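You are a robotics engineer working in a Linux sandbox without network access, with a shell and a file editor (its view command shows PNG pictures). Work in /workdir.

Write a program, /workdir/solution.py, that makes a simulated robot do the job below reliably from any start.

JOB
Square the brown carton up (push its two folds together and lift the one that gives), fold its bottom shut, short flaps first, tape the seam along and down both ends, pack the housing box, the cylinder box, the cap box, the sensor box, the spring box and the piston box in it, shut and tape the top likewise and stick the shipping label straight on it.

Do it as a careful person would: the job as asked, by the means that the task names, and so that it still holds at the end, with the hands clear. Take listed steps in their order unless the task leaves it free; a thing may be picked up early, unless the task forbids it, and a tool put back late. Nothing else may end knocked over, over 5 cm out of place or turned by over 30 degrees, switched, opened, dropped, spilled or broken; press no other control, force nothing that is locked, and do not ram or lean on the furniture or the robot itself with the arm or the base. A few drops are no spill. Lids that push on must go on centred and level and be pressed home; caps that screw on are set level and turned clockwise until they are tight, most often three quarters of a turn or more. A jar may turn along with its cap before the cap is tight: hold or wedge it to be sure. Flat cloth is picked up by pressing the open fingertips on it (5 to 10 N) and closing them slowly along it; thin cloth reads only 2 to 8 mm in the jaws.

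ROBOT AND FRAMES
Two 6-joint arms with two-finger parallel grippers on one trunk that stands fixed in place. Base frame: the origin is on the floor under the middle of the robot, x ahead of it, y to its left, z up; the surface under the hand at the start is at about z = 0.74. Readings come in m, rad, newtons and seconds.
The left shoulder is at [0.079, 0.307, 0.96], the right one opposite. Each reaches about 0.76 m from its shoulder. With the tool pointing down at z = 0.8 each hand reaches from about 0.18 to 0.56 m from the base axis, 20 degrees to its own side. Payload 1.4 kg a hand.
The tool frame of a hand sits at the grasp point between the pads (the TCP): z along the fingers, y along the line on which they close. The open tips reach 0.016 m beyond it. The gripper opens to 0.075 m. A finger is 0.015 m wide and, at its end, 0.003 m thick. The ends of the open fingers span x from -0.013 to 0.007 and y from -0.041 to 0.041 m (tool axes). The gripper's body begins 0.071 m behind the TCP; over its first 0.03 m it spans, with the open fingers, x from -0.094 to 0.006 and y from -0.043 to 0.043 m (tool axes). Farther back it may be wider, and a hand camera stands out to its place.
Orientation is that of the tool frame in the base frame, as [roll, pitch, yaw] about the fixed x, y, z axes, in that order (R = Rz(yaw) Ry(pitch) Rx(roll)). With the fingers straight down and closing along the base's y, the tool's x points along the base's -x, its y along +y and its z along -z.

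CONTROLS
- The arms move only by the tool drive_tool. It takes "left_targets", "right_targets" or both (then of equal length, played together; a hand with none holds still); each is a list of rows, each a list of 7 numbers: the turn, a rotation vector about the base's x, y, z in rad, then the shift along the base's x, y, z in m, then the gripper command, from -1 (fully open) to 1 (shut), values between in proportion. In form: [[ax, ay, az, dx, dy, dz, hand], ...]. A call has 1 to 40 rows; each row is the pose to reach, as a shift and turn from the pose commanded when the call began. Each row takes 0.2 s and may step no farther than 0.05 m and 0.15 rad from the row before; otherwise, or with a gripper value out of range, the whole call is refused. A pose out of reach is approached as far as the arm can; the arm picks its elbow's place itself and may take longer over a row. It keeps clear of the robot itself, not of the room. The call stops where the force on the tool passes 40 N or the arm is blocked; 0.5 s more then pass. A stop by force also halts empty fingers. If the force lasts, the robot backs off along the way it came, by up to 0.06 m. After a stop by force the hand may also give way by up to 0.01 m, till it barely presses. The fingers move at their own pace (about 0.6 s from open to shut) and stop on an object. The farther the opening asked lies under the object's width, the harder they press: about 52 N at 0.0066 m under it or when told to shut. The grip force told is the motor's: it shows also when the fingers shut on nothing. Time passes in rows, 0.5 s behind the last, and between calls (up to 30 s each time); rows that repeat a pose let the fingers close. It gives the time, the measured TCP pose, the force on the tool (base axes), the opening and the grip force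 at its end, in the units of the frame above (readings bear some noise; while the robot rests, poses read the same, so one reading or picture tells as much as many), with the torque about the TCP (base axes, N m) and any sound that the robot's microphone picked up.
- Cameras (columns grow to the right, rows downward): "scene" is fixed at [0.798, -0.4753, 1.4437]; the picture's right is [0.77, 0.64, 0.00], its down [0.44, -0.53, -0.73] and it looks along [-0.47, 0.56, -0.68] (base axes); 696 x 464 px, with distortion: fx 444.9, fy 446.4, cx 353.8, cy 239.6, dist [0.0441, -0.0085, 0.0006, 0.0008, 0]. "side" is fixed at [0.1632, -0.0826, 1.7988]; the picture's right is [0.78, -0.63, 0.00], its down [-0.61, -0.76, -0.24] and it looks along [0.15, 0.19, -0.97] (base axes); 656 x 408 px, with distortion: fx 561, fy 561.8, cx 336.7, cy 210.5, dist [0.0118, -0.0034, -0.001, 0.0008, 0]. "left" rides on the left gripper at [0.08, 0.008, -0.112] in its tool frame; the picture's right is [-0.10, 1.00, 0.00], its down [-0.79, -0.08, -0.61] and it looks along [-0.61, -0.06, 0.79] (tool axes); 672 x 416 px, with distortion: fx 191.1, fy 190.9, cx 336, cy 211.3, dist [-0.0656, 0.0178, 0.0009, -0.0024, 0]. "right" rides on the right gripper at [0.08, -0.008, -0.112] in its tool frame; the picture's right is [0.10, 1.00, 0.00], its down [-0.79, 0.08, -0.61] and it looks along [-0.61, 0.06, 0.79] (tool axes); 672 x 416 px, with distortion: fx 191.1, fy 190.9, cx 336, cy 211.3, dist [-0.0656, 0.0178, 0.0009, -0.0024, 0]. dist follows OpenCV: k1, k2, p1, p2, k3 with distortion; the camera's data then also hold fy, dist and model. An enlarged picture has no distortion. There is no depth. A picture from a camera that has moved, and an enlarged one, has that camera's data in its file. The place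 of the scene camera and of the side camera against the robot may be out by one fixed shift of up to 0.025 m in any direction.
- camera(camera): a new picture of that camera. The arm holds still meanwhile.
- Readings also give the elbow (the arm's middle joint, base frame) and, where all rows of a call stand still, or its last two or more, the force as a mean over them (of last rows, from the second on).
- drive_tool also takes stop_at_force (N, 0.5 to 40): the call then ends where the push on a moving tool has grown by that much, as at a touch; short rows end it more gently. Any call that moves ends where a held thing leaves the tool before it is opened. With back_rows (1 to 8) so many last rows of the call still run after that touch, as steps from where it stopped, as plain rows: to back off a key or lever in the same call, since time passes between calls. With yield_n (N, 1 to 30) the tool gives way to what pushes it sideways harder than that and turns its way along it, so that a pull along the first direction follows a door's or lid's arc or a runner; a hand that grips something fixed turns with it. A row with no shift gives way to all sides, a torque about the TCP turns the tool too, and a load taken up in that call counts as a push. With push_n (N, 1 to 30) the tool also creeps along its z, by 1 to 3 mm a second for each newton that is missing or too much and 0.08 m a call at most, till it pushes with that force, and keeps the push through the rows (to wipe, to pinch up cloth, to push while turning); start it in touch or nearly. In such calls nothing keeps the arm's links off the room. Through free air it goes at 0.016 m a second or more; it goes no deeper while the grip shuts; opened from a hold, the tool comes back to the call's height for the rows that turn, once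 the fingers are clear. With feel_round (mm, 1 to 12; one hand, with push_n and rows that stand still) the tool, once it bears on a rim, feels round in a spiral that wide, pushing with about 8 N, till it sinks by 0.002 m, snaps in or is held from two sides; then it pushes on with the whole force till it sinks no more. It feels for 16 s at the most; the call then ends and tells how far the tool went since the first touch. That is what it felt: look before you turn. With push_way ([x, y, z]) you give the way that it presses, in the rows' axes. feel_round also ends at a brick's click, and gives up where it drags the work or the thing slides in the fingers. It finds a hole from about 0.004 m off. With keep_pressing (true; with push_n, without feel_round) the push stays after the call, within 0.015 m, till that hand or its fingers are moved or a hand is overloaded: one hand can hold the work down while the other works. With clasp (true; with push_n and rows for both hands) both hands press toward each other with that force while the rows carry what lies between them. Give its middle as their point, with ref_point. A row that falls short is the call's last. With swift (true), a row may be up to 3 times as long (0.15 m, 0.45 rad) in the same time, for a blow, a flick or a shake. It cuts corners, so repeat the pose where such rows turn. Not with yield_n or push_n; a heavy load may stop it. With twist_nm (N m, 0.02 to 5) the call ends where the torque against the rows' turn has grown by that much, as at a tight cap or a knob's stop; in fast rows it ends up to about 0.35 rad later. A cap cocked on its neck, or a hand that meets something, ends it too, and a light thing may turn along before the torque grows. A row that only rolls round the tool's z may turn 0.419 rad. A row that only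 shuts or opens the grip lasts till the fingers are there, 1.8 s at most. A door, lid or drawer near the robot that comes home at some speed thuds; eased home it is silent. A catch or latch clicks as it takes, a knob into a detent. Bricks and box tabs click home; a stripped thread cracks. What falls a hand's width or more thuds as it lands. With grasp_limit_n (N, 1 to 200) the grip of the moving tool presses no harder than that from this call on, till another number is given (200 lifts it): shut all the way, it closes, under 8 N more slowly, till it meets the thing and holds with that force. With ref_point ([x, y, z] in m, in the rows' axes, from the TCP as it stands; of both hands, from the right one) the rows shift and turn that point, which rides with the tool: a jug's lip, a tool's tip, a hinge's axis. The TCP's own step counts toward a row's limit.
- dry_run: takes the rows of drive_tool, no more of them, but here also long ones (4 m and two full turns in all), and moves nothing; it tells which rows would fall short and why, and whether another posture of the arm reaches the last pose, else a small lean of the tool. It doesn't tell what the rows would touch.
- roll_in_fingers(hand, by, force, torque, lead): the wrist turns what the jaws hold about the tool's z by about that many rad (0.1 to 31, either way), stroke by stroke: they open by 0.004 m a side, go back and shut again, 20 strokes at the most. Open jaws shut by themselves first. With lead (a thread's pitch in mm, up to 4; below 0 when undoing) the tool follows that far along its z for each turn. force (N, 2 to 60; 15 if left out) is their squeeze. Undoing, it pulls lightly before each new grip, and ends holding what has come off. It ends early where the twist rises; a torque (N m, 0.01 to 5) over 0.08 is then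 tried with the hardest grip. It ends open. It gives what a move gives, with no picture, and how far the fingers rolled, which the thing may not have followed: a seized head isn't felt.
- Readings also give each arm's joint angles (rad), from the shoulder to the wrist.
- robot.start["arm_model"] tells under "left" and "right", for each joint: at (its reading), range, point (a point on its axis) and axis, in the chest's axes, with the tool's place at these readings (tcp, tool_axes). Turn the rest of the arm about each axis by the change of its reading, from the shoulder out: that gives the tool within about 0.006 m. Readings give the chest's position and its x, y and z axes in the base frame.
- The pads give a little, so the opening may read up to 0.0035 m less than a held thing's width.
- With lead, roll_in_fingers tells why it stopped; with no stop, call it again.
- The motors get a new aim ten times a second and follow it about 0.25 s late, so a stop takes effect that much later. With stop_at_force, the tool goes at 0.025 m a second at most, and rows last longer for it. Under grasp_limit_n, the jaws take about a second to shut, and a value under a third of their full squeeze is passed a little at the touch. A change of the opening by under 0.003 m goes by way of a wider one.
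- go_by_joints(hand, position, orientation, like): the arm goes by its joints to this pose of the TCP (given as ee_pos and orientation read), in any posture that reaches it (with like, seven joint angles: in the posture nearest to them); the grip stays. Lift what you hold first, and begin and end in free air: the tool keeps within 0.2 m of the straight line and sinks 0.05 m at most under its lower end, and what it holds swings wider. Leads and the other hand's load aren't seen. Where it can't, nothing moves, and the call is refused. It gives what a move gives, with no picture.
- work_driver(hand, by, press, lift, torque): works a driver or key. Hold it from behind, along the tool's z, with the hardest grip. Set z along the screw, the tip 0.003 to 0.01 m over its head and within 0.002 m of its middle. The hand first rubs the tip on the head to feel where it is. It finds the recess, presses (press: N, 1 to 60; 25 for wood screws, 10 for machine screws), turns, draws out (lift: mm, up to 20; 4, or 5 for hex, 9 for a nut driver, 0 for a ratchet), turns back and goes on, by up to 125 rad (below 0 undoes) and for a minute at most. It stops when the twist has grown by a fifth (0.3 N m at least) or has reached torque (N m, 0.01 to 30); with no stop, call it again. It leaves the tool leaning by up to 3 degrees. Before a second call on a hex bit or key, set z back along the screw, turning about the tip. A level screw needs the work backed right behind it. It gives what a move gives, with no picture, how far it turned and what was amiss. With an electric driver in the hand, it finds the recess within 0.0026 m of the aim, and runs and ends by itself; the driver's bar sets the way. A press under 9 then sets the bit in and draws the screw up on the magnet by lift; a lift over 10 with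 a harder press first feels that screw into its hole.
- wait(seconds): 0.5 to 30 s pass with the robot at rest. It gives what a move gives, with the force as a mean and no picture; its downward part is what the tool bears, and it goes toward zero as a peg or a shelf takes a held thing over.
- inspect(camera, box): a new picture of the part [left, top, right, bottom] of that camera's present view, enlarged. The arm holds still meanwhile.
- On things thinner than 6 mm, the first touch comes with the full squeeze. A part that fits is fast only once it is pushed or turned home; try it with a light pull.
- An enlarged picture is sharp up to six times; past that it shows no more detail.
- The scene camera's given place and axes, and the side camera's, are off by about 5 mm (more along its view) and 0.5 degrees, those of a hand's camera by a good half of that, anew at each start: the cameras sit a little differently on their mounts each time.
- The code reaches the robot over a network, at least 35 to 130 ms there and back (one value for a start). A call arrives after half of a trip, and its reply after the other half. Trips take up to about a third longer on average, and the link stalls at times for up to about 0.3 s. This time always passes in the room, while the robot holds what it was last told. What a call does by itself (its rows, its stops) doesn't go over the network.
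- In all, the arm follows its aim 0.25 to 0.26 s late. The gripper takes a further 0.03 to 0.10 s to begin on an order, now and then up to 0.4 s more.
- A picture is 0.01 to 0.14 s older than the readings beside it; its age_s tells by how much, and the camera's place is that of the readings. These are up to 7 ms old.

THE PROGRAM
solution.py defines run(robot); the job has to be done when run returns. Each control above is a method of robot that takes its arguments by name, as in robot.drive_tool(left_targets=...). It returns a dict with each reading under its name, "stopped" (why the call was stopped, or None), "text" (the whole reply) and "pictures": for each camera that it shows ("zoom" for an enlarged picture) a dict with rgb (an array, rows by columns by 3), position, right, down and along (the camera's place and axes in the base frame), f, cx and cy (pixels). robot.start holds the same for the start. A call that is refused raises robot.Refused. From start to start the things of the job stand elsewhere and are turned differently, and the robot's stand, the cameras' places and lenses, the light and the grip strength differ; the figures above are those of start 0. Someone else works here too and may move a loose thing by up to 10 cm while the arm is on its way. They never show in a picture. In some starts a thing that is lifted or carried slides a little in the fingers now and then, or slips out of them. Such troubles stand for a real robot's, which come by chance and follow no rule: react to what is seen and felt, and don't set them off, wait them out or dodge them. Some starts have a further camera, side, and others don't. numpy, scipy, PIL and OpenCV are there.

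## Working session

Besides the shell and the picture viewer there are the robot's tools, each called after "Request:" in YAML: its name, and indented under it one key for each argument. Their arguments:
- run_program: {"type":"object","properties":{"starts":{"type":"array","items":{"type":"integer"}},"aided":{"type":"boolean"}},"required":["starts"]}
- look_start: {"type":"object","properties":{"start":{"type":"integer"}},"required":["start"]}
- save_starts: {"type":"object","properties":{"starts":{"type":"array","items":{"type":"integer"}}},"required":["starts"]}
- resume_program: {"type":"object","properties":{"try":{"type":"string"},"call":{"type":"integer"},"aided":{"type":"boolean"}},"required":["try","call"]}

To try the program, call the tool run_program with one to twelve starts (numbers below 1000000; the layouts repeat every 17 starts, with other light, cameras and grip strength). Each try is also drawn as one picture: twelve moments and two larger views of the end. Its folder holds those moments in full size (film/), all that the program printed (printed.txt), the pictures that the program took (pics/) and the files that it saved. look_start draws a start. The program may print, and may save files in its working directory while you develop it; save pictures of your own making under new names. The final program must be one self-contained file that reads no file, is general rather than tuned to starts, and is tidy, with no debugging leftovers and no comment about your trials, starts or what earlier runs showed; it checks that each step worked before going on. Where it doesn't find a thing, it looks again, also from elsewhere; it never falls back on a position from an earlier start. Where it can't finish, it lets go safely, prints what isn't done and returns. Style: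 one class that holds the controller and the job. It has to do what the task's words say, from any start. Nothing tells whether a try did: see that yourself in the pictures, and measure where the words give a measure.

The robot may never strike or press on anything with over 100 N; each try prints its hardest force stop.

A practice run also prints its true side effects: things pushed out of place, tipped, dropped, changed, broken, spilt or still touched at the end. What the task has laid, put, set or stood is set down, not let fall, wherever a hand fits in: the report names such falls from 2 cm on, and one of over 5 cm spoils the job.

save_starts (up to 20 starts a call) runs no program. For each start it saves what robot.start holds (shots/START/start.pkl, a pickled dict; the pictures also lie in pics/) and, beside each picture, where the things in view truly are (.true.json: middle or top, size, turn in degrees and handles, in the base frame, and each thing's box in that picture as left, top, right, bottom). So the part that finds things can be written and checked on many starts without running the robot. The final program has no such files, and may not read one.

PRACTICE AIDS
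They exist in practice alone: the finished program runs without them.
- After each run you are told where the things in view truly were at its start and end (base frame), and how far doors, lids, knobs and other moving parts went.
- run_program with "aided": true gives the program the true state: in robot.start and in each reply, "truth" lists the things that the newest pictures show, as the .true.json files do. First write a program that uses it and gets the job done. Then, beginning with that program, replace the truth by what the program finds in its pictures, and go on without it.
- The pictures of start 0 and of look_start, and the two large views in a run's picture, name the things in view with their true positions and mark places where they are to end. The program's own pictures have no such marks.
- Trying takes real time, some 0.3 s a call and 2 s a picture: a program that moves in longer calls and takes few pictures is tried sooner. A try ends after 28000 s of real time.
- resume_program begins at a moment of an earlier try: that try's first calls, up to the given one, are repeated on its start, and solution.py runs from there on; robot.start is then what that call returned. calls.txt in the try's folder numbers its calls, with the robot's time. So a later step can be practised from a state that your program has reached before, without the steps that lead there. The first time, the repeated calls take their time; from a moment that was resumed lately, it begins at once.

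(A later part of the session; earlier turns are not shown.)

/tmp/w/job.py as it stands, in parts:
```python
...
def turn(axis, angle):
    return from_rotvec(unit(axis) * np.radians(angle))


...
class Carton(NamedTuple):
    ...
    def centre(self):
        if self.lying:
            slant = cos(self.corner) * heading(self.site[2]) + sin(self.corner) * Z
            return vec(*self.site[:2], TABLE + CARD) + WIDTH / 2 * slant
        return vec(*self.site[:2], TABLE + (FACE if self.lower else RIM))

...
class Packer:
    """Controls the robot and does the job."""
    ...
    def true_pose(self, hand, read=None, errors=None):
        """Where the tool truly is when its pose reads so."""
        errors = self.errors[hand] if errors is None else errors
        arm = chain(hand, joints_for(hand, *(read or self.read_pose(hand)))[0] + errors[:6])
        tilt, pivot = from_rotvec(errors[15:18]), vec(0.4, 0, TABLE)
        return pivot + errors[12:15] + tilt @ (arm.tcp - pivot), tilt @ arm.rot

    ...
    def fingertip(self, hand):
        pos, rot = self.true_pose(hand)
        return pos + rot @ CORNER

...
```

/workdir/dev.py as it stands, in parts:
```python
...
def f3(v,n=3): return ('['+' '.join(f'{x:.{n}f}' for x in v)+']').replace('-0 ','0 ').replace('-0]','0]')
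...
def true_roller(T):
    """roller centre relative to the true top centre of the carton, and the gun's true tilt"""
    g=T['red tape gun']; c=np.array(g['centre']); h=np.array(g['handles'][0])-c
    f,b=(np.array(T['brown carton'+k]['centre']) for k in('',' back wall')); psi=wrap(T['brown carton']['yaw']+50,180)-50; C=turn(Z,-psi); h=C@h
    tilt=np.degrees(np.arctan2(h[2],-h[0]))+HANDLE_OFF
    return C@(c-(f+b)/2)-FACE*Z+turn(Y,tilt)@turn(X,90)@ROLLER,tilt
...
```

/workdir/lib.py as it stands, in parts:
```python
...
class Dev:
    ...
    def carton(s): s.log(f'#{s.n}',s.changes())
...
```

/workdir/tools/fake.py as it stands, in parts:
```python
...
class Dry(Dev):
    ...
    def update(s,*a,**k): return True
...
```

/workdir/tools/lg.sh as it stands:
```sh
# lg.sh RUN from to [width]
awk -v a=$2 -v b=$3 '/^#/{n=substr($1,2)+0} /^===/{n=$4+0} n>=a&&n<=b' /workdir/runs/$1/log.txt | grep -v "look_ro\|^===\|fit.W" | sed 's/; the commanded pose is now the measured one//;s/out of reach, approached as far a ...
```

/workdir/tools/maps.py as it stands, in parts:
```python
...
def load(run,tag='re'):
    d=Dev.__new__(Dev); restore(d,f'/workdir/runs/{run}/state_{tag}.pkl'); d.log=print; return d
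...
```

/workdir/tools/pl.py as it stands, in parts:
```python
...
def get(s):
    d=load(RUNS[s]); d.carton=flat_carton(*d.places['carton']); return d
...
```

Request:
resume_program:
  try: "097_start128"
  call: 64

```text
start 128: the program ran to its end; ended at 198 s after 2 calls; force stops 0; side effects: pk carton is still touched; pk carton right is still touched; pk carton back is still touched; picture: runs/099_start128/film.png
truly, at the start (base frame, m): brown carton middle [0.432, -0.011, 0.742], turned -81.0 degrees; housing box middle [0.478, 0.394, 0.763], turned -73.0 degrees; brown carton inside top [0.392, -0.017, 0.818], turned -81.0 degrees; cylinder box middle [0.511, 0.268, 0.765], turned -78.0 degrees; cap box middle [0.401, 0.373, 0.766], turned -76.0 degrees; sensor box middle [0.434, 0.247, 0.761], turned -72.0 degrees; spring box middle [0.33, 0.355, 0.762], turned -71.0 degrees; piston box middle [0.363, 0.229, 0.763], turned -77.0 degrees; shipping label middle [0.53, -0.424, 0.815], turned -59.0 degrees; brown carton left bottom flap middle [0.347, 0.012, 0.748], turned to 0.0 degrees (shut 90.0, open 0.0); brown carton front bottom flap middle [0.349, -0.024, 0.742], turned to 0.0 degrees (shut 90.0, open 0.0); brown carton back bottom flap middle [0.371, -0.172, 0.751], turned to 0.0 degrees (shut 90.0, open 0.0); brown carton left wall middle [0.426, 0.023, 0.748], turned to 2.0 degrees (shut 90.0, open 0.0); order board middle [0.413, 0.306, 0.744], turned -75.0 degrees; brown carton right bottom flap middle [0.38, -0.206, 0.744], turned to -0.0 degrees (shut 90.0, open 0.0); brown carton back wall middle [0.454, -0.159, 0.751], turned to 178.0 degrees (shut 90.0, open 0.0)
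truly, at the end (base frame, m): brown carton middle [0.432, 0.007, 0.742], turned -93.0 degrees; housing box middle [0.478, 0.394, 0.763], turned -73.0 degrees; brown carton inside top [0.393, 0.009, 0.818], turned -93.0 degrees; cylinder box middle [0.511, 0.268, 0.765], turned -78.0 degrees; cap box middle [0.401, 0.373, 0.766], turned -76.0 degrees; sensor box middle [0.434, 0.247, 0.761], turned -72.0 degrees; spring box middle [0.33, 0.355, 0.762], turned -71.0 degrees; piston box middle [0.363, 0.229, 0.763], turned -77.0 degrees; shipping label middle [0.53, -0.424, 0.815], turned -59.0 degrees; brown carton left wall middle [0.434, 0.042, 0.748], turned to 2.2 degrees (shut 90.0, open 0.0); brown carton right wall middle [0.423, -0.178, 0.745], turned to 2.2 degrees (shut 90.0, open 0.0); brown carton left bottom flap middle [0.354, 0.046, 0.748], turned to 0.0 degrees (shut 90.0, open 0.0); brown carton right bottom flap middle [0.343, -0.174, 0.745], turned to -0.0 degrees (shut 90.0, open 0.0); brown carton back wall middle [0.425, -0.143, 0.751], turned to 177.8 degrees (shut 90.0, open 0.0); brown carton left top flap middle [0.514, 0.038, 0.748], turned to 0.0 degrees (shut 90.0, open 0.0); brown carton back bottom flap middle [0.341, -0.139, 0.751], turned to 0.0 degrees (shut 90.0, open 0.0)
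truly, parts that move: brown carton left bottom flap turns from 90 (shut) to 0 (open) degrees: 0 at the start, 0 to 0 on the way, 0 at the end; brown carton front bottom flap turns from 90 (shut) to 0 (open) degrees: 0 at the start, 0 to 0.1 on the way, 0.1 at the end; brown carton back bottom flap turns from 90 (shut) to 0 (open) degrees: 0 at the start, 0 to 0 on the way, 0 at the end; brown carton left wall turns from 90 (shut) to 0 (open) degrees: 2 at the start, 2 to 2.2 on the way, 2.2 at the end; brown carton right bottom flap turns from 90 (shut) to 0 (open) degrees: -0 at the start, -0 to -0 on the way, -0 at the end; brown carton back wall turns from 90 (shut) to 0 (open) degrees: 178 at the start, 177.8 to 178 on the way, 177.8 at the end; brown carton left top flap turns from 90 (shut) to 0 (open) degrees: 0 at the start, 0 to 0 on the way, 0 at the end; brown carton front top flap turns from 90 (shut) to 0 (open) degrees: 0 at the start, 0 to 0 on the way, 0 at the end
```

```bash
cd /workdir && python3 -c "
import cv2,numpy as np
o=[]
for f in ('b','a'):
    im=cv2.imread(f'v/{f}.png'); o.append(np.hstack([cv2.resize(im[20:200,x:x+200],None,fx=2.5,fy=2.5,interpolation=cv2.INTER_CUBIC) for x in (200,672+240)]))
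cv2.imwrite('v/c.png',np.vstack(o))"
```

```text
(no output)
```

View /workdir/v/c.png

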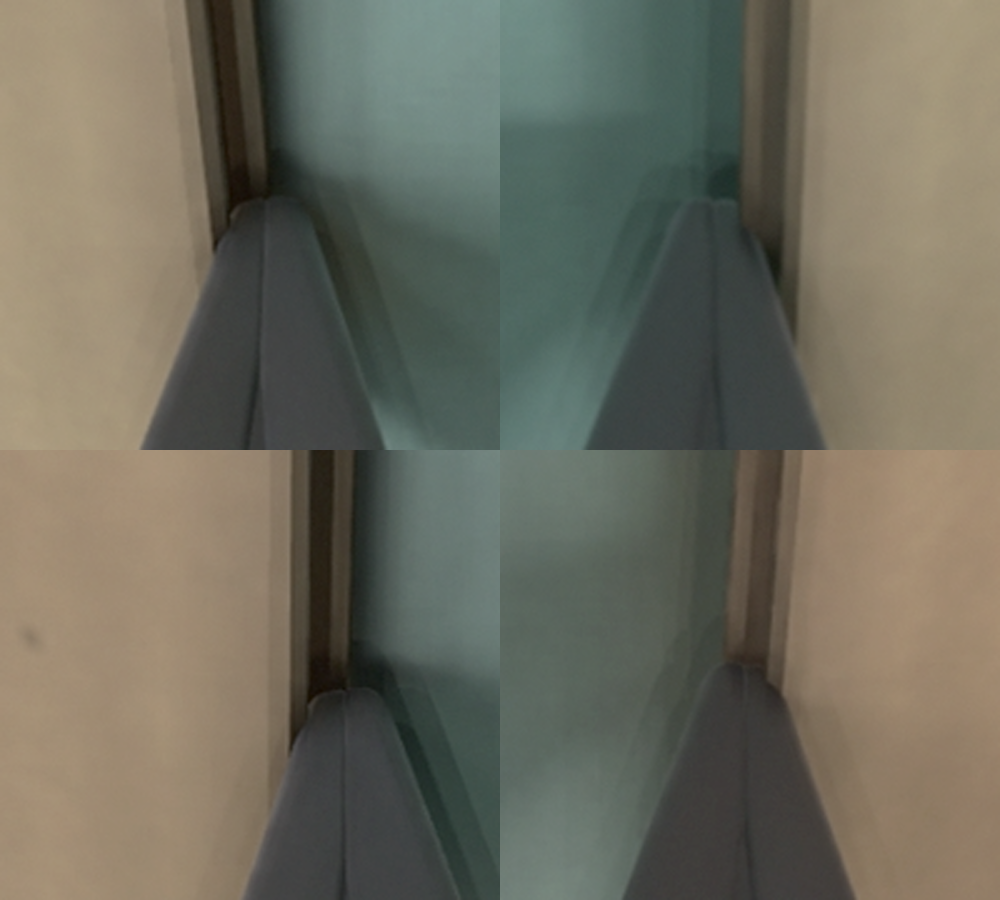

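```bash
cd /tmp/w && grep -l "slipped off" /workdir/runs/*/log.txt; cat > /tmp/a3.py <<'E'
import sys; sys.path.insert(0,'/workdir/tools')
from pl import *
import glob
for f in sorted(glob.glob('/workdir/runs/09[0247]_*/log.txt')):
    run=f.split('/')[-2]; L=open(f).read().split('\n')
    idx=[i for i,l in enumerate(L) if 'touch right' in l]
    if not idx: continue
    d=load(run,'survey'); i=idx[0]
    n0=int(L[i-2].split()[0][1:]); j=next(k for k in range(i,len(L)) if 'span' in L[k]); n1=int(L[j-1].split()[0][1:])
    sp=[l.split()[0][4:] for l in L[j:j+7] if 'span' in l]
    o=[];lz=[];lift=None
    fh=open(f'/workdir/runs/{run}/rec.pkl','rb')
    while True:
        n,c,a,r=pickle.load(fh)
        if n==n0:
            d.readings=r
            for h in HANDS: d.errors[h][14]+=np.clip(TABLE-Packer.fingertip(d,h)[2],-.004,.004)
        if n0<n<=n1:
            d.readings=r; o.append((Packer.fingertip(d,'right')[2]-TABLE)*1e3); lz.append((Packer.fingertip(d,'left')[2]-TABLE)*1e3)
        if n==n1:
            t={t['name']:t for t in r.get('truth') or []}; w=t.get('brown carton right wall') or t.get('brown carton right bottom flap'); lift=w and (w['centre'][2]*1e3-744.4,w['now'])
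            break
    print(run,'R before/after',f3(o[-2:],1),'L',f3(lz[-2:],1),'lift',lift and f3(lift,1),sp)
E
python3 /tmp/a3.py
```

```text
/workdir/runs/081_start51/log.txt
/workdir/runs/085_start71/log.txt
/workdir/runs/085_start82/log.txt
090_start101 R before/after [7.1 8.2] L [1.6 2.0] lift [0.6 2.0] ['362', '364']
090_start85 R before/after [6.5 9.5] L [2.3 2.0] lift [0.6 2.8] ['363', '346']
090_start94 R before/after [7.1 10.5] L [1.9 2.1] lift [0.6 2.7] ['363', '353']
090_start97 R before/after [6.6 8.5] L [2.6 3.1] lift [-0.4 2.0] ['362', '351']
090_start98 R before/after [8.1 8.2] L [2.0 1.7] lift [-0.4 2.0] ['362', '350']
090_start99 R before/after [6.8 8.9] L [2.6 3.1] lift [2.6 2.0] ['362', '365']
092_start101 R before/after [7.1 8.8] L [2.8 2.0] lift [1.6 2.0] ['362', '347', '347']
092_start106 R before/after [6.3 10.9] L [2.3 4.2] lift [0.6 2.5] ['359', '350', '350']
092_start109 R before/after [7.8 6.2] L [2.5 3.8] lift [0.6 2.0] ['362', '363', '348', '348']
092_start85 R before/after [6.5 7.4] L [2.7 1.7] lift [0.6 2.2] ['364', '347', '347']
092_start88 R before/after [6.8 10.4] L [1.9 2.0] lift [0.6 2.5] ['361', '346', '346']
092_start95 R before/after [6.7 10.1] L [2.6 1.5] lift [0.6 2.4] ['362', '349', '349']
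092_start97 R before/after [7.3 11.2] L [2.1 1.7] lift [0.6 2.4] ['361', '349', '349']
092_start98 R before/after [6.4 8.6] L [1.5 2.4] lift [-0.4 2.0] ['363', '352', '352']
094_start103 R before/after [6.3 8.8] L [2.7 3.7] lift [-0.4 2.0] ['363', '354', '354']
094_start107 R before/after [6.7 9.7] L [2.2 1.6] lift [0.6 2.5] ['362', '351', '351']
094_start108 R before/after [6.6 8.8] L [2.4 2.6] lift [-0.4 2.0] ['362', '352', '352']
094_start111 R before/after [6.9 10.2] L [1.6 1.7] lift [0.6 2.5] ['363', '354', '354']
094_start115 R before/after [6.2 6.5] L [2.4 1.8] lift [-0.4 2.0] ['363', '364', '364', '364']
094_start116 R before/after [6.5 10.8] L [3.1 1.4] lift [2.6 2.0] ['362', '364', '348', '348']
094_start117 R before/after [7.0 9.3] L [2.6 3.3] lift [-0.4 2.0] ['363', '354', '354']
094_start126 R before/after [6.4 8.5] L [2.2 3.0] lift [1.6 2.0] ['361', '362', '350', '350']
097_start119 R before/after [7.3 9.9] L [2.9 1.3] lift [0.6 2.8] ['361', '336', '336']
097_start123 R before/after [7.9 8.3] L [2.6 2.5] lift [2.6 2.0] ['360', '361', '361', '361']
097_start127 R before/after [7.4 9.6] L [2.1 2.0] lift [0.6 2.4] ['363', '352', '352']
097_start128 R before/after [6.3 9.2] L [1.6 2.1] lift [0.6 2.2] ['362', '352', '352']
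097_start130 R before/after [7.0 10.4] L [2.8 2.4] lift [0.6 2.5] ['360', '351', '351']
097_start131 R before/after [6.6 9.8] L [2.4 1.8] lift [-0.4 2.1] ['361', '348', '348']
097_start132 R before/after [6.5 7.7] L [1.9 1.7] lift [-0.4 2.0] ['362', '364', '345', '345']
097_start143 R before/after [5.9 7.9] L [2.2 2.9] lift [1.6 2.0] ['361', '362', '362', '350']
```

```bash
cd /workdir; for r in 085_start71 085_start82; do grep -B9 -m1 "slipped off" runs/$r/log.txt | cut -c1-150; grep -A22 -m1 "slipped off" runs/$r/log.txt | grep -B3 -m1 span | cut -c1-150; done; grep -n "0.111 + radius" runs/085_start71/job.py; grep -A8 "beside = right" runs/085_start71/job.py
```

```text
#103 square_ Le[-1 -2 8]F[-2 0 9] op0.3 Re[-10 -6 3]F[-6 -6 14] carton[503 203 747 -96 3] lw=46
   touch left 7.6
   touch right 2.1
#104 square_ Le[1 -2 3] op0.3 R 
#105 square_ Le[3 -3 6] op0.3 R 
#106 square_ Le[6 -3 8] op0.3 R 
#107 square_ Le[7 -3 10]F[-3 -3 4] op0.3 
#108 square_ Le[-47 -65 5] op0.3 Re[-1 66 49] carton[487 138 748 -91 3] lw=73 board[438 378 744 -87 0]
   span246 [-43.6 -64.5 7.8] [195.4 -33.1 55.6]
FAIL square_up RuntimeError('a fingertip slipped off its fold') square_up:1766
#118 square_ Le[-1 -1 17]F[-3 3 15] Re[-3 -5 2]F[-4 -1 8] carton[413 149 750 -73 0] lw=30
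   touch left 17.0
   touch right 0.5
#119 square_ Le[3 -2 11]F[-2 3 6] R carton[416 139 750 -74 0] lw=33
#120 square_ Le[5 -4 20]F[-2 3 12] R cap[434 319 766 106 0]
#121 square_ Le[8 -6 29]F[-3 2 16] carton[417 136 750 -75 0] lw=37
#122 square_ Le[12 -10 38]F[-6 3 21] lw=39
#123 square_ Le[11 -29 17]F[-1 5 2] Re[-33 61 38]F[10 -3 1] carton[420 110 747 -77 3] lw=52
   span277 [-82.7 7.9 19.2] [193.0 -7.7 44.9]
FAIL square_up RuntimeError('a fingertip slipped off its fold') square_up:1766
#142 square_ Le[22 -2 20]F[0 2 8] op0.3 R 
#143 square_ Le[29 -3 26]F[0 3 8] op0.3 R 
#144 square_ Le[-3 -37 19] op0.3 Re[-31 60 32]F[4 -4 0] carton[420 67 746 -80 2] lw=48
   span274 [-77.5 -12.9 21.9] [196.1 -19.8 38.9]
828:            return tip(1, 0.111 + radius * cos(angle), 0.007 + radius * sin(angle), vec(-push, 0, -down))
        beside = right(0, 0.152 + spare)
        return [Step(left(spare, 0.1), shifted(beside, 0.1 * Z)), Step(left(spare, 0.02), shifted(beside, 0.02 * Z)),
                Step(left(spare, -0.003, -5 * Z), shifted(beside, -0.008 * Z, force=-5 * Z), 0.004, 1),
                Step(left(spare, 0.002), beside, 0.004), Step(left(0.002), right(0, 0.155), 0.004, exact=True),
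                Step(left(-0.005), right(0, 0.146), 0.004),
                *(Step(left(0, 0, push * X - min(push, 5) * Z), right(angle, push=push, down=down), 0.008)
                  for angle, push, down in ((0, 16, 0), (12, 16, 0), (25, 13, 0), (45, 6, 0), (60, 4, 0), (80, 3, 0),
                                            (108, 2, 3))),
                Step(left(0.01, 0.05), right(112, down=4)), Step(left(0.12, 0.2)),
```

```bash
cd /workdir; sh tools/lg.sh 097_start131 436 458 200; echo; sh tools/lg.sh 097_start132 400 510 220; ls runs/097_start131/fit45*
```

```text
#438 take R 
#439 take R op0.3 label[518 -299 895 -92 47]
#440 approac R op0.3 label[513 -135 920 -130 54]
#441 approac RF[-2 -7 -2] op0.3 label[423 -61 910 -127 48]
   fit3 0.60 [425 -8 -36] c92 [80 92 83 93] err[-1 0 0 0]
#445 lay_lab R op0.3 label[420 -51 885 -125 48]
#446 lay_lab R op0.3 label[422 -49 889 -125 47]
#447 lay_lab R op0.3 label[421 -51 886 -125 47]
#448 lay_lab R label[406 -42 836 -126 1]
   fit4 0.49 [428 -10 -36] c91 [78 84 91 84] err[2 -2 0 0]
FAIL press_label RuntimeError('the carton is not as it should be') press_label:2184 see:1856
#455 let_go L R 
   fit4 0.46 [427 -9 -36] c91 [79 84 93 83] err[1 -1 0 0]
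FAIL recover RuntimeError('the carton is not as it should be') recover:2238 see:1856

#401 perform L Re[-2 -2 -11]F[-5 -3 6] ltf=110
#402 perform L op2.6 Re[-1 -3 -11]F[0 0 6] 
#403 perform Le[0 4 -1] op2.6 Re[0 -4 -11]F[0 -1 5] carton[482 69 787 -33 90] ktf=-6 ftf=39 !! the right forearm leant on something, up to 7 N
#404 perform L Re[-5 -3 -11]F[2 1 6] carton[482 66 787 -34 90] ftf=50 ltf=88 rtf=86 ktf=-2
#405 perform Le[-6 4 -9]F[1 -1 18] Re[-13 -6 -25] ltf=90 ftf=90 rtf=90
#406 perform Le[-7 1 -8]F[2 0 18] Re[5 1 -5]F[-5 -5 3] ktf=46 lbf=90
#407 perform Le[-6 4 -9]F[1 -2 17] Re[8 0 -2]F[6 3 10] ktf=90
#408 perform Le[-7 2 -8]F[1 0 16] Re[7 1 -3]F[1 0 12] 
#409 perform Le[-7 2 -8]F[0 1 16] RF[5 1 0] 
   fit3 0.79 [435 3 -34] c92 [93 78 91 85] err[0 -2 0 0]
#418 take R op22.1 gun[398 -363 771 -92 3]
#419 take RF[0 0 -5] op22.1 gun[400 -363 839 -91 3]
#420 tape Re[1 3 3] op22.1 gun[591 -97 1010 -50 87]
   grasp [-1 0 -2] [0 2 0]
#422 tape Re[-3 0 -1] op22.1 Le[-7 3 -8]F[2 0 16] gun[595 -98 919 -86 88]
#423 tape R op22.1 gun[599 -98 921 -78 88]
#424 tape R op22.1 
#425 tape Re[-8 7 0]F[-1 -6 -7] op22.1 Le[-5 1 -7]F[1 0 14] carton[477 70 787 -34 90] gun[582 -88 956 -75 89] !! heard: rip, rip, snap, rip
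#426 tape Re[-8 8 1]F[8 -2 -4] op22.1 gun[581 -88 957 -69 89]
#427 tape Re[10 -4 3] op22.1 Le[-6 2 -7]F[2 -1 13] gun[533 -54 994 -38 89] !! heard: rip, rip, rip
#428 tape Re[9 -7 1]F[5 1 8] op22.1 Le[-6 2 -7]F[2 -2 14] gun[497 -30 996 -37 89] !! heard: rip
#429 tape Re[9 -7 0]F[1 -2 5] op22.1 gun[489 -25 996 -37 89] !! heard: rip
#430 tape Re[10 -7 0]F[2 0 6] op22.1 
#431 tape Re[8 -6 1]F[3 0 7] op22.1 Le[-4 6 -4]F[-2 1 17] gun[469 -12 996 -35 89] !! heard: rip
#432 tape Re[3 -10 -2]F[0 -2 6] op22.1 LF[-7 -1 1] gun[320 77 982 -32 88] !! heard: rip, rip, rip, rip, rip
#433 tape Re[-2 2 -4] op22.1 Le[-2 5 -4]F[-2 2 17] gun[270 115 948 -29 89] !! heard: rip
#434 tape Re[-3 2 -6]F[-2 3 -6] op22.1  !! heard: rip
#435 tape Re[-2 3 -4]F[-3 3 -5] op22.1 gun[270 115 953 -29 89]
#436 tape Re[-2 3 -4]F[-3 5 -4] op22.1 
#437 tape RF[-5 4 -2] op22.2 Le[-3 4 -4]F[0 0 16] gun[270 114 947 -29 90]
#438 tape Le[-2 5 -4]F[0 1 16] Re[2 -8 -4]F[-5 7 -4] op22.2 cylinder[466 -52 764 -29 0] cap[387 0 765 144 2] sensor[425 45 760 -33 5] spring[424 -25 796 -33 2] piston[454 28 790 -34 7]
#439 tape Re[0 -9 -5]F[-8 2 -9] op22.2 
#440 tape Re[0 -11 -6]F[-7 1 -4] op22.2 
#441 tape RF[0 0 -5] op22.2 Le[0 3 -16] gun[297 103 1030 -31 89] !! heard: rip, snap, rip, snap
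#442 tape RF[0 0 -6] op22.2 L 
#444 approac RF[0 0 -5] op22.1 gun[397 -363 837 -94 3]
   grasp [-1 0 -2] [0 2 1]
#446 put_gun RF[2 2 -5] op22.1 gun[400 -361 834 -93 1]
#447 put_gun Re[-2 1 3]F[-2 0 6] op22.1 gun[398 -362 769 -94 0]
#448 put_gun R 
   fit4 0.78 [433 3 -32] c92 [79 87 97 81] err[0 -2 0 1]
   fit4 0.75 [433 3 -32] c92 [86 58 82 79] err[0 -2 0 1]
   tape [28 28 33 63 63 65 57 57 18 17 15] min15
FAIL seal-top RuntimeError('the tape has a gap') seal:2087
#456 let_go LF[-4 -2 -1] R 
   fit4 0.81 [433 3 -32] c92 [77 86 103 77] err[0 -2 0 1]
#469 take R op21.7 gun[396 -363 771 -93 3]
#470 take RF[2 0 -6] op21.7 gun[399 -363 839 -93 3]
#471 tape RF[-11 -2 -8] op21.7 gun[589 -92 1010 -54 86]
   grasp [1 0 -2] [0 2 1]
#473 tape L 
#474 tape Le[-28 23 -11]F[-4 2 25] 
#475 tape R op21.7 Le[-27 23 -10]F[-4 1 25] gun[596 -95 919 -90 87]
#476 tape RF[-4 -1 -4] op21.7 gun[600 -96 921 -88 88]
#477 tape RF[10 3 -4] op21.7 gun[599 -96 916 -83 88]
#478 tape RF[4 1 -3] op21.7 
#479 tape Re[-7 5 -1]F[4 -4 -6] op21.7 Le[-26 22 -9]F[-5 4 25] gun[583 -87 954 -71 88] !! heard: rip, rip, snap, rip
#480 tape Re[-6 6 -2]F[4 -3 -6] op21.7 
#481 tape Re[13 -4 3] op21.7 Le[-27 22 -10]F[-4 2 24] gun[534 -52 995 -40 89] !! heard: rip, rip, rip
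#482 tape Re[10 -6 1]F[2 0 5] op21.7 Le[-27 22 -10]F[-4 1 24] gun[496 -28 996 -39 88] !! heard: rip, rip
#483 tape Re[10 -7 0]F[2 1 5] op21.7 gun[488 -24 996 -38 88]
#484 tape Re[11 -8 0]F[1 -1 5] op21.7 
#485 tape Re[8 -7 1]F[5 3 7] op21.7 Le[-3 6 -5]F[1 3 16] carton[479 67 787 -32 90] gun[463 -9 997 -36 88] !! heard: rip
#486 tape Re[3 -10 -3]F[1 -2 5] op21.7 L gun[318 74 981 -32 87] !! heard: rip, rip, rip, rip, rip, rip
#487 tape RF[-2 2 -6] op21.7 Le[-2 5 -5]F[-1 3 16] gun[269 108 949 -29 88] !! heard: rip
#488 tape Re[0 -2 -4]F[-3 -1 -5] op21.7 
#489 tape Re[-1 -3 -4]F[-2 0 -8] op21.7 
#490 tape Re[3 -5 -1]F[-6 4 -3] op21.7 Le[-3 5 -5]F[1 1 16]  !! heard: rip
#491 tape Le[-1 6 -5]F[3 1 14] Re[4 -11 -2]F[-6 6 -5] op21.7 carton[481 64 787 -32 90]
#492 tape Le[-1 7 -4]F[4 2 15] Re[3 -13 -3]F[-8 1 -4] op21.7 gun[270 109 946 -31 87]
#493 tape Re[3 -14 -3]F[-7 0 -4] op21.7 
#494 tape RF[0 1 -6] op21.8 Le[1 3 -13]F[1 -2 7] gun[294 100 1030 -31 88] !! heard: rip, snap, rip, snap
#495 tape RF[0 0 -6] op21.8 LF[-6 0 0] 
#497 approac R op21.7 gun[398 -362 838 -94 3]
   grasp [0 0 -2] [0 2 0]
#499 put_gun R op21.7 gun[400 -362 835 -93 1]
#500 put_gun Re[-1 2 3]F[-1 1 5] op21.7 gun[399 -361 769 -94 1]
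#501 put_gun R gun[401 -361 769 -88 0]
   fit4 0.78 [437 -1 -31] c92 [79 87 98 81] err[0 -1 0 1]
   fit4 0.75 [437 -1 -31] c92 [90 58 82 76] err[0 -2 0 1]
   tape [29 31 34 65 63 64 56 59 16 14 13] min13
FAIL seal-top RuntimeError('the tape has a gap') seal:2087
#509 let_go LF[-6 -4 -3] R 
   fit4 0.79 [437 -1 -31] c92 [76 86 103 75] err[0 -1 0 1]
runs/097_start131/fit454_88.jpg
runs/097_start131/fit454_89.jpg
```

```bash
cd /workdir; ls runs/097_start132/tape* runs/097_start132/fit45*; python3 -c "
import cv2,numpy as np,glob
ims=[cv2.imread('runs/097_start131/fit454_88.jpg'),cv2.imread(sorted(glob.glob('runs/097_start132/fit455*'))[0])]
t=np.hstack([cv2.resize(cv2.imread(f),(720,216)) for f in sorted(glob.glob('runs/097_start132/tape*'))[:2]])
cv2.imwrite('v/a.png',np.vstack(ims+[t]))"; grep -h "  tape" runs/097*/log.txt
```

```text
runs/097_start132/fit455_77.jpg
runs/097_start132/fit455_78.jpg
runs/097_start132/tape196.png
runs/097_start132/tape455.png
runs/097_start132/tape508.png
runs/097_start132/tape560.png
runs/097_start132/tape612.png
runs/097_start132/tape663.png
   tape [47 48 50 57 60 58 56 52 nan nan nan] min47
   tape [33 35 40 58 57 54 56 57 nan nan nan] min33
   tape [65 72 71 63 65 68 66 61 51 47 46] min46
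   tape [34 37 40 62 66 68 58 60 nan nan nan] min34
   tape [50 51 54 64 51 52 54 52 nan nan nan] min49
   tape [38 40 41 53 61 53 54 58 nan nan nan] min38
   tape [52 56 52 64 60 59 58 57 nan nan nan] min52
   tape [37 43 46 62 61 60 54 56 nan nan nan] min37
   tape [46 51 60 73 72 70 69 66 37 36 37] min36
   tape [22 26 32 71 70 68 66 61 29 29 27] min22
   tape [52 55 56 63 65 67 61 61 34 33 35] min33
   tape [28 28 33 63 63 65 57 57 18 17 15] min15
   tape [29 31 34 65 63 64 56 59 16 14 13] min13
   tape [30 33 35 64 64 61 55 59 14 12 14] min12
   tape [31 31 34 65 64 60 55 60 16 13 13] min13
   tape [29 30 30 64 64 59 56 59 11 11 11] min11
   tape [59 65 71 70 69 67 69 66 47 46 45] min45
   tape [36 42 47 69 69 69 64 61 39 35 38] min35
```

View /workdir/v/a.png

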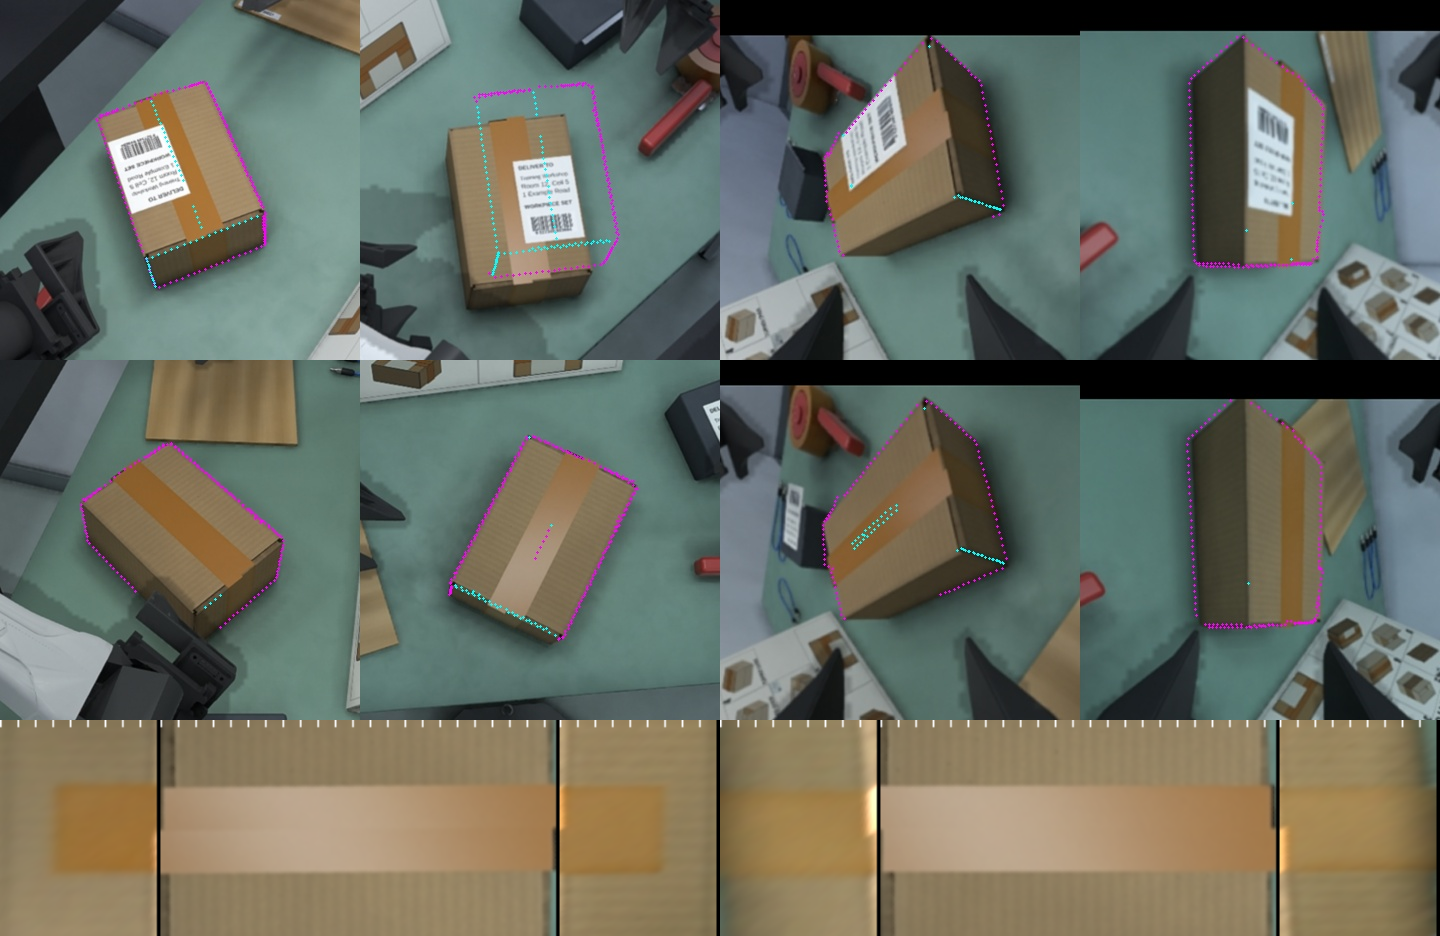

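```bash
cd /workdir; grep "  tape" runs/0[5-9]*/log.txt | grep -v 097_start132 | awk '{m=$NF; sub("min","",m); if(m+0<26)print}' | cut -c6-; for f in runs/09[47]*/log.txt; do echo "$(echo $f | cut -d/ -f2) $(grep -E '^#[0-9]* tape.*heard|  tape \[' $f | sed -E 's/^#([0-9]*) .*heard: /\1:/; s/ \|.*//; s/rip/r/g; s/snap/S/g; s/, //g; s/ *tape \[.*/||/' | tr '\n' ' ' | cut -c1-330)"; done
```

```text
073_start35/log.txt:   tape [nan nan nan 66 55 64 -1 5 nan nan nan] min-1
081_start54/log.txt:   tape [-1 1 54 59 56 52 54 57 nan nan nan] min-1
081_start54/log.txt:   tape [-1 3 54 56 59 51 55 57 nan nan nan] min-1
081_start55/log.txt:   tape [0 -1 -1 65 55 53 54 57 nan nan nan] min-1
081_start59/log.txt:   tape [-2 1 -1 67 61 54 52 51 29 29 27] min-2
085_start68/log.txt:   tape [49 50 52 72 68 68 65 64 25 28 38] min25
085_start73/log.txt:   tape [63 60 62 86 59 59 58 55 25 25 26] min25
090_start101/log.txt:   tape [46 49 48 0 -1 62 60 55 -1 -1 -2] min-2
090_start97/log.txt:   tape [0 3 44 59 64 55 56 59 nan nan nan] min-0
094_start108/log.txt:   tape [49 46 51 60 0 61 62 61 66 63 63] min-1
094_start126/log.txt:   tape [-2 0 0 63 60 61 61 61 61 60 59] min-2
097_start131/log.txt:   tape [22 26 32 71 70 68 66 61 29 29 27] min22
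094_start103 168:r 170:rrr 171:r 175:r 176:rrrrrr 177:r 180:r 184:rS || 404:rSrr 408:rr 409:rr 413:r 414:rrrrr 415:rr 417:r 421:rSrS || 
094_start107 138:r 141:rrr 142:r 144:r 145:rrrrrr 146:r 147:r 151:rS || 401:rSrr 402:rr 403:rr 406:r 407:rrrrr 408:r 411:r 415:rSrS || 
094_start108 165:rr 169:rr 171:r 173:r 174:rr 175:Sr 177:r 181:rS || 223:rr 227:rrr 228:r 231:r 232:rrrrr 233:r 235:r 236:rS || 477:rrSrr 479:rr 480:r 481:r 484:r 485:rrrrr 486:r 487:r 493:rSrS || 
094_start111 165:rr 169:rrr 170:r 174:rrrrrr 175:rr 177:r 181:rS || 407:rSrr 410:rr 411:r 412:r 414:r 415:rrrr 416:rrr 422:rSrS || 
094_start115 
094_start116 
094_start117 180:r 184:rrr 185:r 188:r 189:rrrrrr 190:r 193:r 194:rS || 
094_start126 166:rr 167:rr 168:rr 173:rrrrrr 174:r 180:S || 220:r 221:rr 222:rr 227:rrrrrr 228:r 231:S 
097_start119 162:r 166:rr 167:r 169:r 170:rrrrr 171:r 175:r 177:rS || 453:rrSr 454:r 455:r 456:rr 457:r 458:r 459:r 460:rrrrr 461:r 462:r 465:r 466:r 468:rSrS || 
097_start123 
097_start127 220:r 224:rr 225:r 229:rrrrrr 230:r 234:r 235:r 238:rS || 481:rrSr 483:r 484:rr 485:r 486:r 488:r 489:rrrr 490:rr 494:r 497:rSrS || 
097_start128 145:rr 148:rrr 149:r 152:r 153:rrrrr 154:r 156:r 160:rS || 352:rSr 353:r 354:rr 355:rr 358:r 359:rrrr 360:rr 363:r 367:rSrS || 
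097_start130 147:r 148:rrr 149:rr 152:r 153:rrrrr 154:rr 157:r 161:rS || 398:rSrr 402:rr 403:rr 407:r 408:rrrrr 409:rrr 412:r 413:r 416:rSrS || 
097_start131 151:r 155:rr 156:r 161:rrrrrr 165:r 169:rS || 402:rrSr 404:rr 405:r 406:r 408:r 409:rrrrr 410:r 412:r 417:rSrS || 
097_start132 164:r 168:rrr 169:rr 174:rrrrrr 175:r 178:r 182:rS || 425:rrSr 427:rrr 428:r 429:r 431:r 432:rrrrr 433:r 434:r 441:rSrS || 479:rrSr 481:rrr 482:rr 485:r 486:rrrrrr 487:r 490:r 494:rSrS || 530:rrSr 533:rrr 534:rr 538:rr 539:rrrr 540:r 542:r 546:rSrS || 583:rrSr 584:rrr 585:rr 589:r 590:rrrrrr 591:r 594:r 598:rSrS || 634:rrSr 636:
097_start143 163:r 164:r 165:S 194:r 195:rrr 196:r 197:r 201:rrrrrr 202:rrS 205:r 206:S 253:r 254:rr 255:rr 259:r 260:rrrrr 261:rrr 267:rS || 492:rrSrr 496:r 497:r 498:r 502:rrrrrr 503:rrr 510:rSrS || 
```

```bash
cd /workdir; sh tools/lg.sh 097_start143 150 167 200;  sh tools/lg.sh 097_start143 188 207 200; echo; sh tools/lg.sh 097_start127 146 157 250
```

```text
#158 take Re[0 0 5] op21.8 
#159 take RF[-2 0 -6] op21.8 gun[480 -545 833 -104 2]
   plan taping. m2  4s
#160 tape Re[5 2 4]F[3 -1 -5] op21.8 gun[538 -239 1087 -58 88]
   grasp [1 1 -1] [0 1 1]
   plan taping. m3  5s
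#162 tape R op21.8 Le[0 15 -9]F[1 0 19] gun[543 -245 996 -91 88]
#163 tape Re[-11 11 1]F[-1 -3 -10] op21.8 Le[9 14 -8]F[1 2 16] carton[350 -156 861 -47 90] gun[527 -230 1030 -106 88] !! heard: rip
#164 tape Re[-6 -63 -37]F[6 -4 -2] op21.8 Le[5 14 -8]F[1 2 16] carton[343 -155 861 -49 90] gun[485 -222 1026 -90 79] !! heard: rip
#165 tape Re[-15 -84 -38]F[6 -5 -1] op21.8 Le[-3 18 -8]F[-1 3 17] op50.3 carton[319 -144 862 -57 90] gun[454 -209 1026 -88 77] !! heard: snap
FAIL seal-bottom RuntimeError('something holds the right hand back') seal:2084 tape:2102 move:1397 settle:1422
#166 let_go L Re[3 -2 2]F[-2 -1 -7] op21.8 gun[456 -205 1047 -86 78] lbf=96
#189 tape LF[-4 4 -2] 
#190 tape Le[-17 22 -10]F[-1 0 22] kbf=90
#191 tape R op21.9 Le[-17 21 -10]F[-2 2 22] gun[490 -258 994 -104 88]
#192 tape RF[-1 1 -5] op21.9 gun[492 -258 999 -100 88]
#193 tape RF[6 -1 -1] op21.9 gun[491 -259 995 -102 88]
#194 tape Re[-3 6 -1]F[0 -5 -8] op21.9 Le[-16 19 -9]F[-3 4 22] gun[481 -245 1030 -99 88] !! heard: rip
#195 tape Re[4 -7 1]F[2 -1 5] op21.9 Le[-18 20 -10]F[-2 3 21] gun[446 -190 1068 -64 89] !! heard: rip, rip, rip
#196 tape Re[4 -10 0]F[1 -1 5] op21.9 Le[-18 20 -10]F[-2 2 22] gun[424 -155 1070 -63 88] !! heard: rip
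#197 tape Re[5 -14 -1]F[0 -2 4] op21.9 gun[422 -149 1070 -63 88] !! heard: rip
#198 tape Re[5 -15 -1]F[0 -2 5] op21.9 gun[421 -145 1070 -64 88]
#199 tape Re[5 -16 -1]F[0 -2 5] op21.9 
#200 tape Re[5 -15 -1]F[-1 -2 4] op21.9 Le[-1 5 -2]F[0 1 16] 
#201 tape Re[3 -19 0]F[1 -7 1] op21.9 Le[-2 4 0]F[0 1 17] gun[308 9 1052 -57 87] !! heard: rip, rip, rip, rip, rip, rip
#202 tape Re[15 -40 25] op21.9 Le[1 3 5]F[1 2 20] gun[286 43 1038 -55 88] !! heard: rip, rip, snap
#203 tape Re[14 -47 36]F[-3 -8 0] op21.9 carton[322 -141 861 -57 90] !! the left upper arm leant on something, up to 5 N
#204 tape Re[15 -50 48]F[-6 -10 2] op21.9 carton[325 -139 862 -57 90] gun[287 45 1036 -56 91] !! the left upper arm leant on something, up to 10 N
#205 tape Re[16 -52 60]F[-5 -11 4] op21.9  !! the left upper arm leant on something, up to 12 N | heard: rip
#206 tape Re[27 -89 56]F[-4 6 -3] op21.9 Le[2 4 5]F[2 0 19] gun[295 20 1049 -58 86] !! the left upper arm leant on something, up to 12 N | heard: snap
FAIL seal-bottom RuntimeError('something holds the right hand back') seal:2084 tape:2102 move:1397 settle:1422
#207 let_go LF[-9 1 -1] RF[-1 -1 -5] op21.9 carton[321 -141 861 -57 90] gun[296 19 1069 -59 85]

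#146 perform Le[3 16 -7]F[0 2 17] R 
   fit3 0.76 [365 -146 -55] c88 [82 84 89 86] err[-1 -4 0 0]
#155 approac Re[-67 134 75]  !! right hand (row 1: the arm would meet the robot's body; short by 0.031 m and 0.14 rad)
FAIL seal-bottom RuntimeError('the right hand cannot reach where it should') seal:2081 take:2017 approach:1879 travel:1537
#156 let_go L R carton[295 -182 861 -53 90] lbf=96 kbf=50 fbf=54
#157 park L ftf=2
   fit4 0.59 [366 -143 -53] c86 [77 82 85 91] err[1 -5 0 0]
   fit4 0.76 [366 -143 -53] c87 [94 48 95 51] err[0 -5 0 0]
```

```bash
cd /workdir; grep "plan shuttin.*taping" runs/09[47]*/log.txt | cut -c6- | sed 's/log.txt://'; sh tools/lg.sh 097_start143 118 150 200; sh tools/lg.sh 097_start127 158 186 200
```

```text
094_start103/   plan shuttin taping. rolling rolling towing. m10 [396 -125 -53] 26s
094_start103/   plan shuttin taping. labelli towing. m6 [438 -81 -41] 28s
094_start107/   plan shuttin taping. rolling rolling towing. m9 [410 -94 -48] 37s
094_start107/   plan shuttin taping. labelli towing. m5 [433 -100 -43] 49s
094_start108/   plan shuttin taping. rolling rolling towing. m10 [396 -129 -52] 27s
094_start108/   plan shuttin taping. labelli towing. m7 [436 -96 -43] 28s
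094_start111/   plan shuttin taping. rolling rolling towing. m8 [405 -89 -47] 73s
094_start111/   plan shuttin taping. labelli towing. m5 [434 -104 -43] 44s
094_start115/   plan shuttin taping. rolling rolling towing. m-0 [406 2 -40] 59s
094_start116/   plan shuttin taping. rolling rolling towing. m6 [413 -51 -44] 72s
094_start117/   plan shuttin taping. rolling rolling towing. m9 [416 -76 -46] 38s
094_start126/   plan shuttin taping. rolling rolling towing. m7 [409 -114 -49] 32s
097_start119/   plan shuttin taping. rolling rolling towing. m4 [389 -99 -51] 108s
097_start119/   plan shuttin taping. labelli towing. m5 [425 -68 -46] 48s
097_start127/   plan shuttin taping. rolling rolling towing. m7 [382 -138 -54] 93s
097_start127/   plan shuttin taping. rolling rolling m2  19s
097_start127/   plan shuttin taping. rolling rolling m-5  7s
097_start127/   plan shuttin taping. labelli towing. m8 [429 -93 -46] 31s
097_start128/   plan shuttin taping. rolling rolling towing. m8 [419 -102 -48] 48s
097_start128/   plan shuttin taping. labelli towing. m6 [430 -86 -43] 44s
097_start130/   plan shuttin taping. rolling rolling towing. m10 [411 -106 -49] 22s
097_start130/   plan shuttin taping. labelli towing. m8 [434 -77 -43] 25s
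097_start131/   plan shuttin taping. rolling rolling towing. m1 [405 -1 -40] 121s
097_start131/   plan shuttin taping. labelli towing. m5 [433 -3 -36] 43s
097_start132/   plan shuttin taping. rolling rolling towing. m-1 [409 -1 -39] 90s
097_start132/   plan shuttin taping. labelli towing. m4 [434 0 -34] 42s
097_start143/   plan shuttin taping. rolling rolling towing. m9 [411 -110 -47] 50s
097_start143/   plan shuttin taping. rolling rolling m-12  9s
097_start143/   plan shuttin taping. rolling rolling m-15  6s
097_start143/   plan shuttin taping. rolling rolling claspin m8 [407 -130 -48] 27s
097_start143/   plan shuttin taping. labelli towing. m7 [431 -110 -46] 37s
#118 perform LF[-10 4 -5] RF[-4 1 -4] lbf=96 rbf=96
   fit4 0.76 [342 -110 -98] c90 [97 0 96 1] err[1 -1 0 0]
   fit4 0.52 [342 -109 -98] c90 [-1 -1 0 1] err[0 0 0 0]
   plan shuttin taping. rolling rolling towing. m9 [411 -110 -47] 50s
   fit3 0.74 [342 -111 -98] c89 [95 0 95 0] err[0 -3 0 0]
#132 perform L op2.6 carton[283 -94 861 -98 90]
#133 perform L carton[365 -150 861 -48 90] lw=87
   fit4 0.79 [407 -106 -48] c87 [96 0 95 0] err[0 -2 0 0]
   fit4 0.69 [407 -105 -48] c87 [96 1 95 -1] err[0 -2 0 0]
#146 perform L op2.6 R 
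#147 perform LF[-3 3 5] op2.6 Re[1 -3 -3]F[2 0 11] carton[361 -153 861 -49 90] fbf=90 kbf=26
#148 perform Le[-3 13 -9]F[0 -1 19] Re[-8 -10 -5]F[-1 -2 13] carton[352 -161 860 -48 90] lbf=103 kbf=86
#149 perform Le[0 15 -9]F[1 2 19] R carton[356 -157 861 -48 90]
   fit3 0.76 [399 -114 -48] c88 [80 85 90 87] err[1 -2 0 0]
   plan shuttin taping. rolling rolling m2  19s
   fit4 0.67 [365 -142 -54] c86 [95 49 95 50] err[0 -4 0 -1]
#172 perform Le[-12 5 -8]F[-1 0 19] Re[18 -7 -11] carton[290 -187 861 -51 90] fbf=90 kbf=91
#173 perform Le[-11 6 -9]F[-2 -1 19] Re[18 -8 -2]F[1 -1 10] 
#174 perform Le[-10 7 -8]F[-2 1 15] Re[20 -7 -3]F[2 0 11] carton[293 -184 861 -51 90]
#175 perform Le[-10 7 -8]F[-2 1 15] R 
   fit3 0.77 [361 -140 -51] c89 [82 90 83 87] err[-1 -3 0 0]
#184 approac Re[-70 136 81]  !! right hand (row 1: the arm would meet the robot's body; short by 0.031 m and 0.14 rad)
FAIL seal-bottom RuntimeError('the right hand cannot reach where it should') seal:2081 take:2017 approach:1879 travel:1537
#185 let_go L R carton[287 -177 861 -52 90] fbf=54 kbf=53
#186 park L ftf=-0
   fit4 0.66 [357 -136 -51] c87 [77 81 84 87] err[0 -5 0 1]
   fit4 0.85 [357 -136 -52] c87 [96 52 95 52] err[0 -5 0 0]
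```

```bash
cd /workdir; sh tools/lg.sh 097_start143 166 189 200; cat /tmp/res.py; cat > /tmp/a4.py <<'E'
import sys; sys.path.insert(0,'/workdir/tools')
from pl import *
run=sys.argv[1]; a,b=map(int,sys.argv[2:4]); d=load(run,sys.argv[4])
fh=open(f'/workdir/runs/{run}/rec.pkl','rb'); T={}
while True:
    n,c,A,r=pickle.load(fh)
    T.update({t['name']:t for t in r.get('truth') or []})
    if n>b: break
    if n>=a and c=='drive_tool':
        d.readings=r; p,R=d.true_pose('right'); G=R@GUN_GRASP[1].T; C=turn(Z,-d.carton.site[2])
        q,t=true_roller(T); print(n,len(A.get('right_targets',[])),'true roller',f3(q*1e3,0),f'tilt {t:.0f} | hand: tilt {np.degrees(np.arctan2(-G[2,0],(C@G)[0,0])):.0f}',f3(np.degrees(C@G[:,2])[::2],0),f3(C@(p+G@(ROLLER-GUN_GRASP[0])-d.carton.centre()-FACE*Z)*1e3,0),r['right_opening'],f3(C@r['right_force'],0),r['right_joint angles'])
E
cd /tmp/w; python3 /tmp/a4.py 097_start143 160 166 fail165
```

```text
#166 let_go L Re[3 -2 2]F[-2 -1 -7] op21.8 gun[456 -205 1047 -86 78] lbf=96
#168 approac Re[3 0 -1]F[-8 1 -3] op21.8 gun[478 -541 832 -105 1]
   grasp [1 0 0] [0 1 0]
#170 put_gun Re[4 1 0]F[-1 0 -4] op21.8 
#171 put_gun Re[0 0 5]F[-1 1 4] op21.8 gun[475 -542 769 -105 1]
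#172 put_gun RF[-5 0 -2] gun[478 -544 769 -98 0]
   fit4 0.68 [369 -108 -57] c88 [78 84 82 87] err[1 -3 0 0]
   fit4 0.63 [369 -108 -57] c88 [78 56 88 81] err[1 -3 0 0]
   plan gun m-13  0s
   plan shuttin taping. rolling rolling m-12  9s
   plan gun m-13  0s
#185 take Re[1 0 6] op21.9 
#186 take RF[0 0 -6] op21.9 gun[479 -545 832 -98 1]
   plan taping. m-12  2s
#187 tape R op21.9 gun[486 -251 1085 -66 88]
   grasp [1 1 0] [0 0 0]
   plan taping. m-12  2s
#189 tape LF[-4 4 -2] 
import sys; sys.path.insert(0,'/workdir')
from dev import *
def run(robot):
    d=Dev(robot,'/workdir/runs/'+STATE); d.stop=STOP; d.maxfail=MAXF; d.chunk=CHUNK; d.work()
160 27 true roller [156 3 30] tilt 80 | hand: tilt 79 [1 -1] [156 7 34] 0.0218 [3 1 -5] [0.044, 0.045, 0.0, 1.482, 0.541, 1.079, -0.478]
162 6 true roller [143 3 -56] tilt 88 | hand: tilt 88 [0 -1] [144 5 -54] 0.0218 [2 2 0] [-0.026, 0.091, 0.0, 1.766, 0.271, 0.972, -0.414]
163 24 true roller [125 2 -21] tilt 89 | hand: tilt 90 [0 0] [111 5 -18] 0.0218 [1 -2 -10] [0.019, 0.045, 0.0, 1.676, 0.407, 0.986, -0.363]
164 40 true roller [125 -14 -32] tilt 77 | hand: tilt 78 [-4 8] [108 -42 -28] 0.0218 [7 2 -2] [0.222, -0.106, 0.0, 1.798, 0.463, 1.354, -0.415]
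165 8 true roller [130 1 -34] tilt 69 | hand: tilt 72 [-6 11] [91 -63 -28] 0.0218 [8 1 -1] [0.374, -0.195, 0.0, 1.883, 0.469, 1.557, -0.393]
166 21 true roller [128 4 -11] tilt 69 | hand: tilt 72 [-6 10] [96 -60 -7] 0.0218 [0 -2 -7] [0.372, -0.183, 0.0, 1.796, 0.532, 1.567, -0.396]
```

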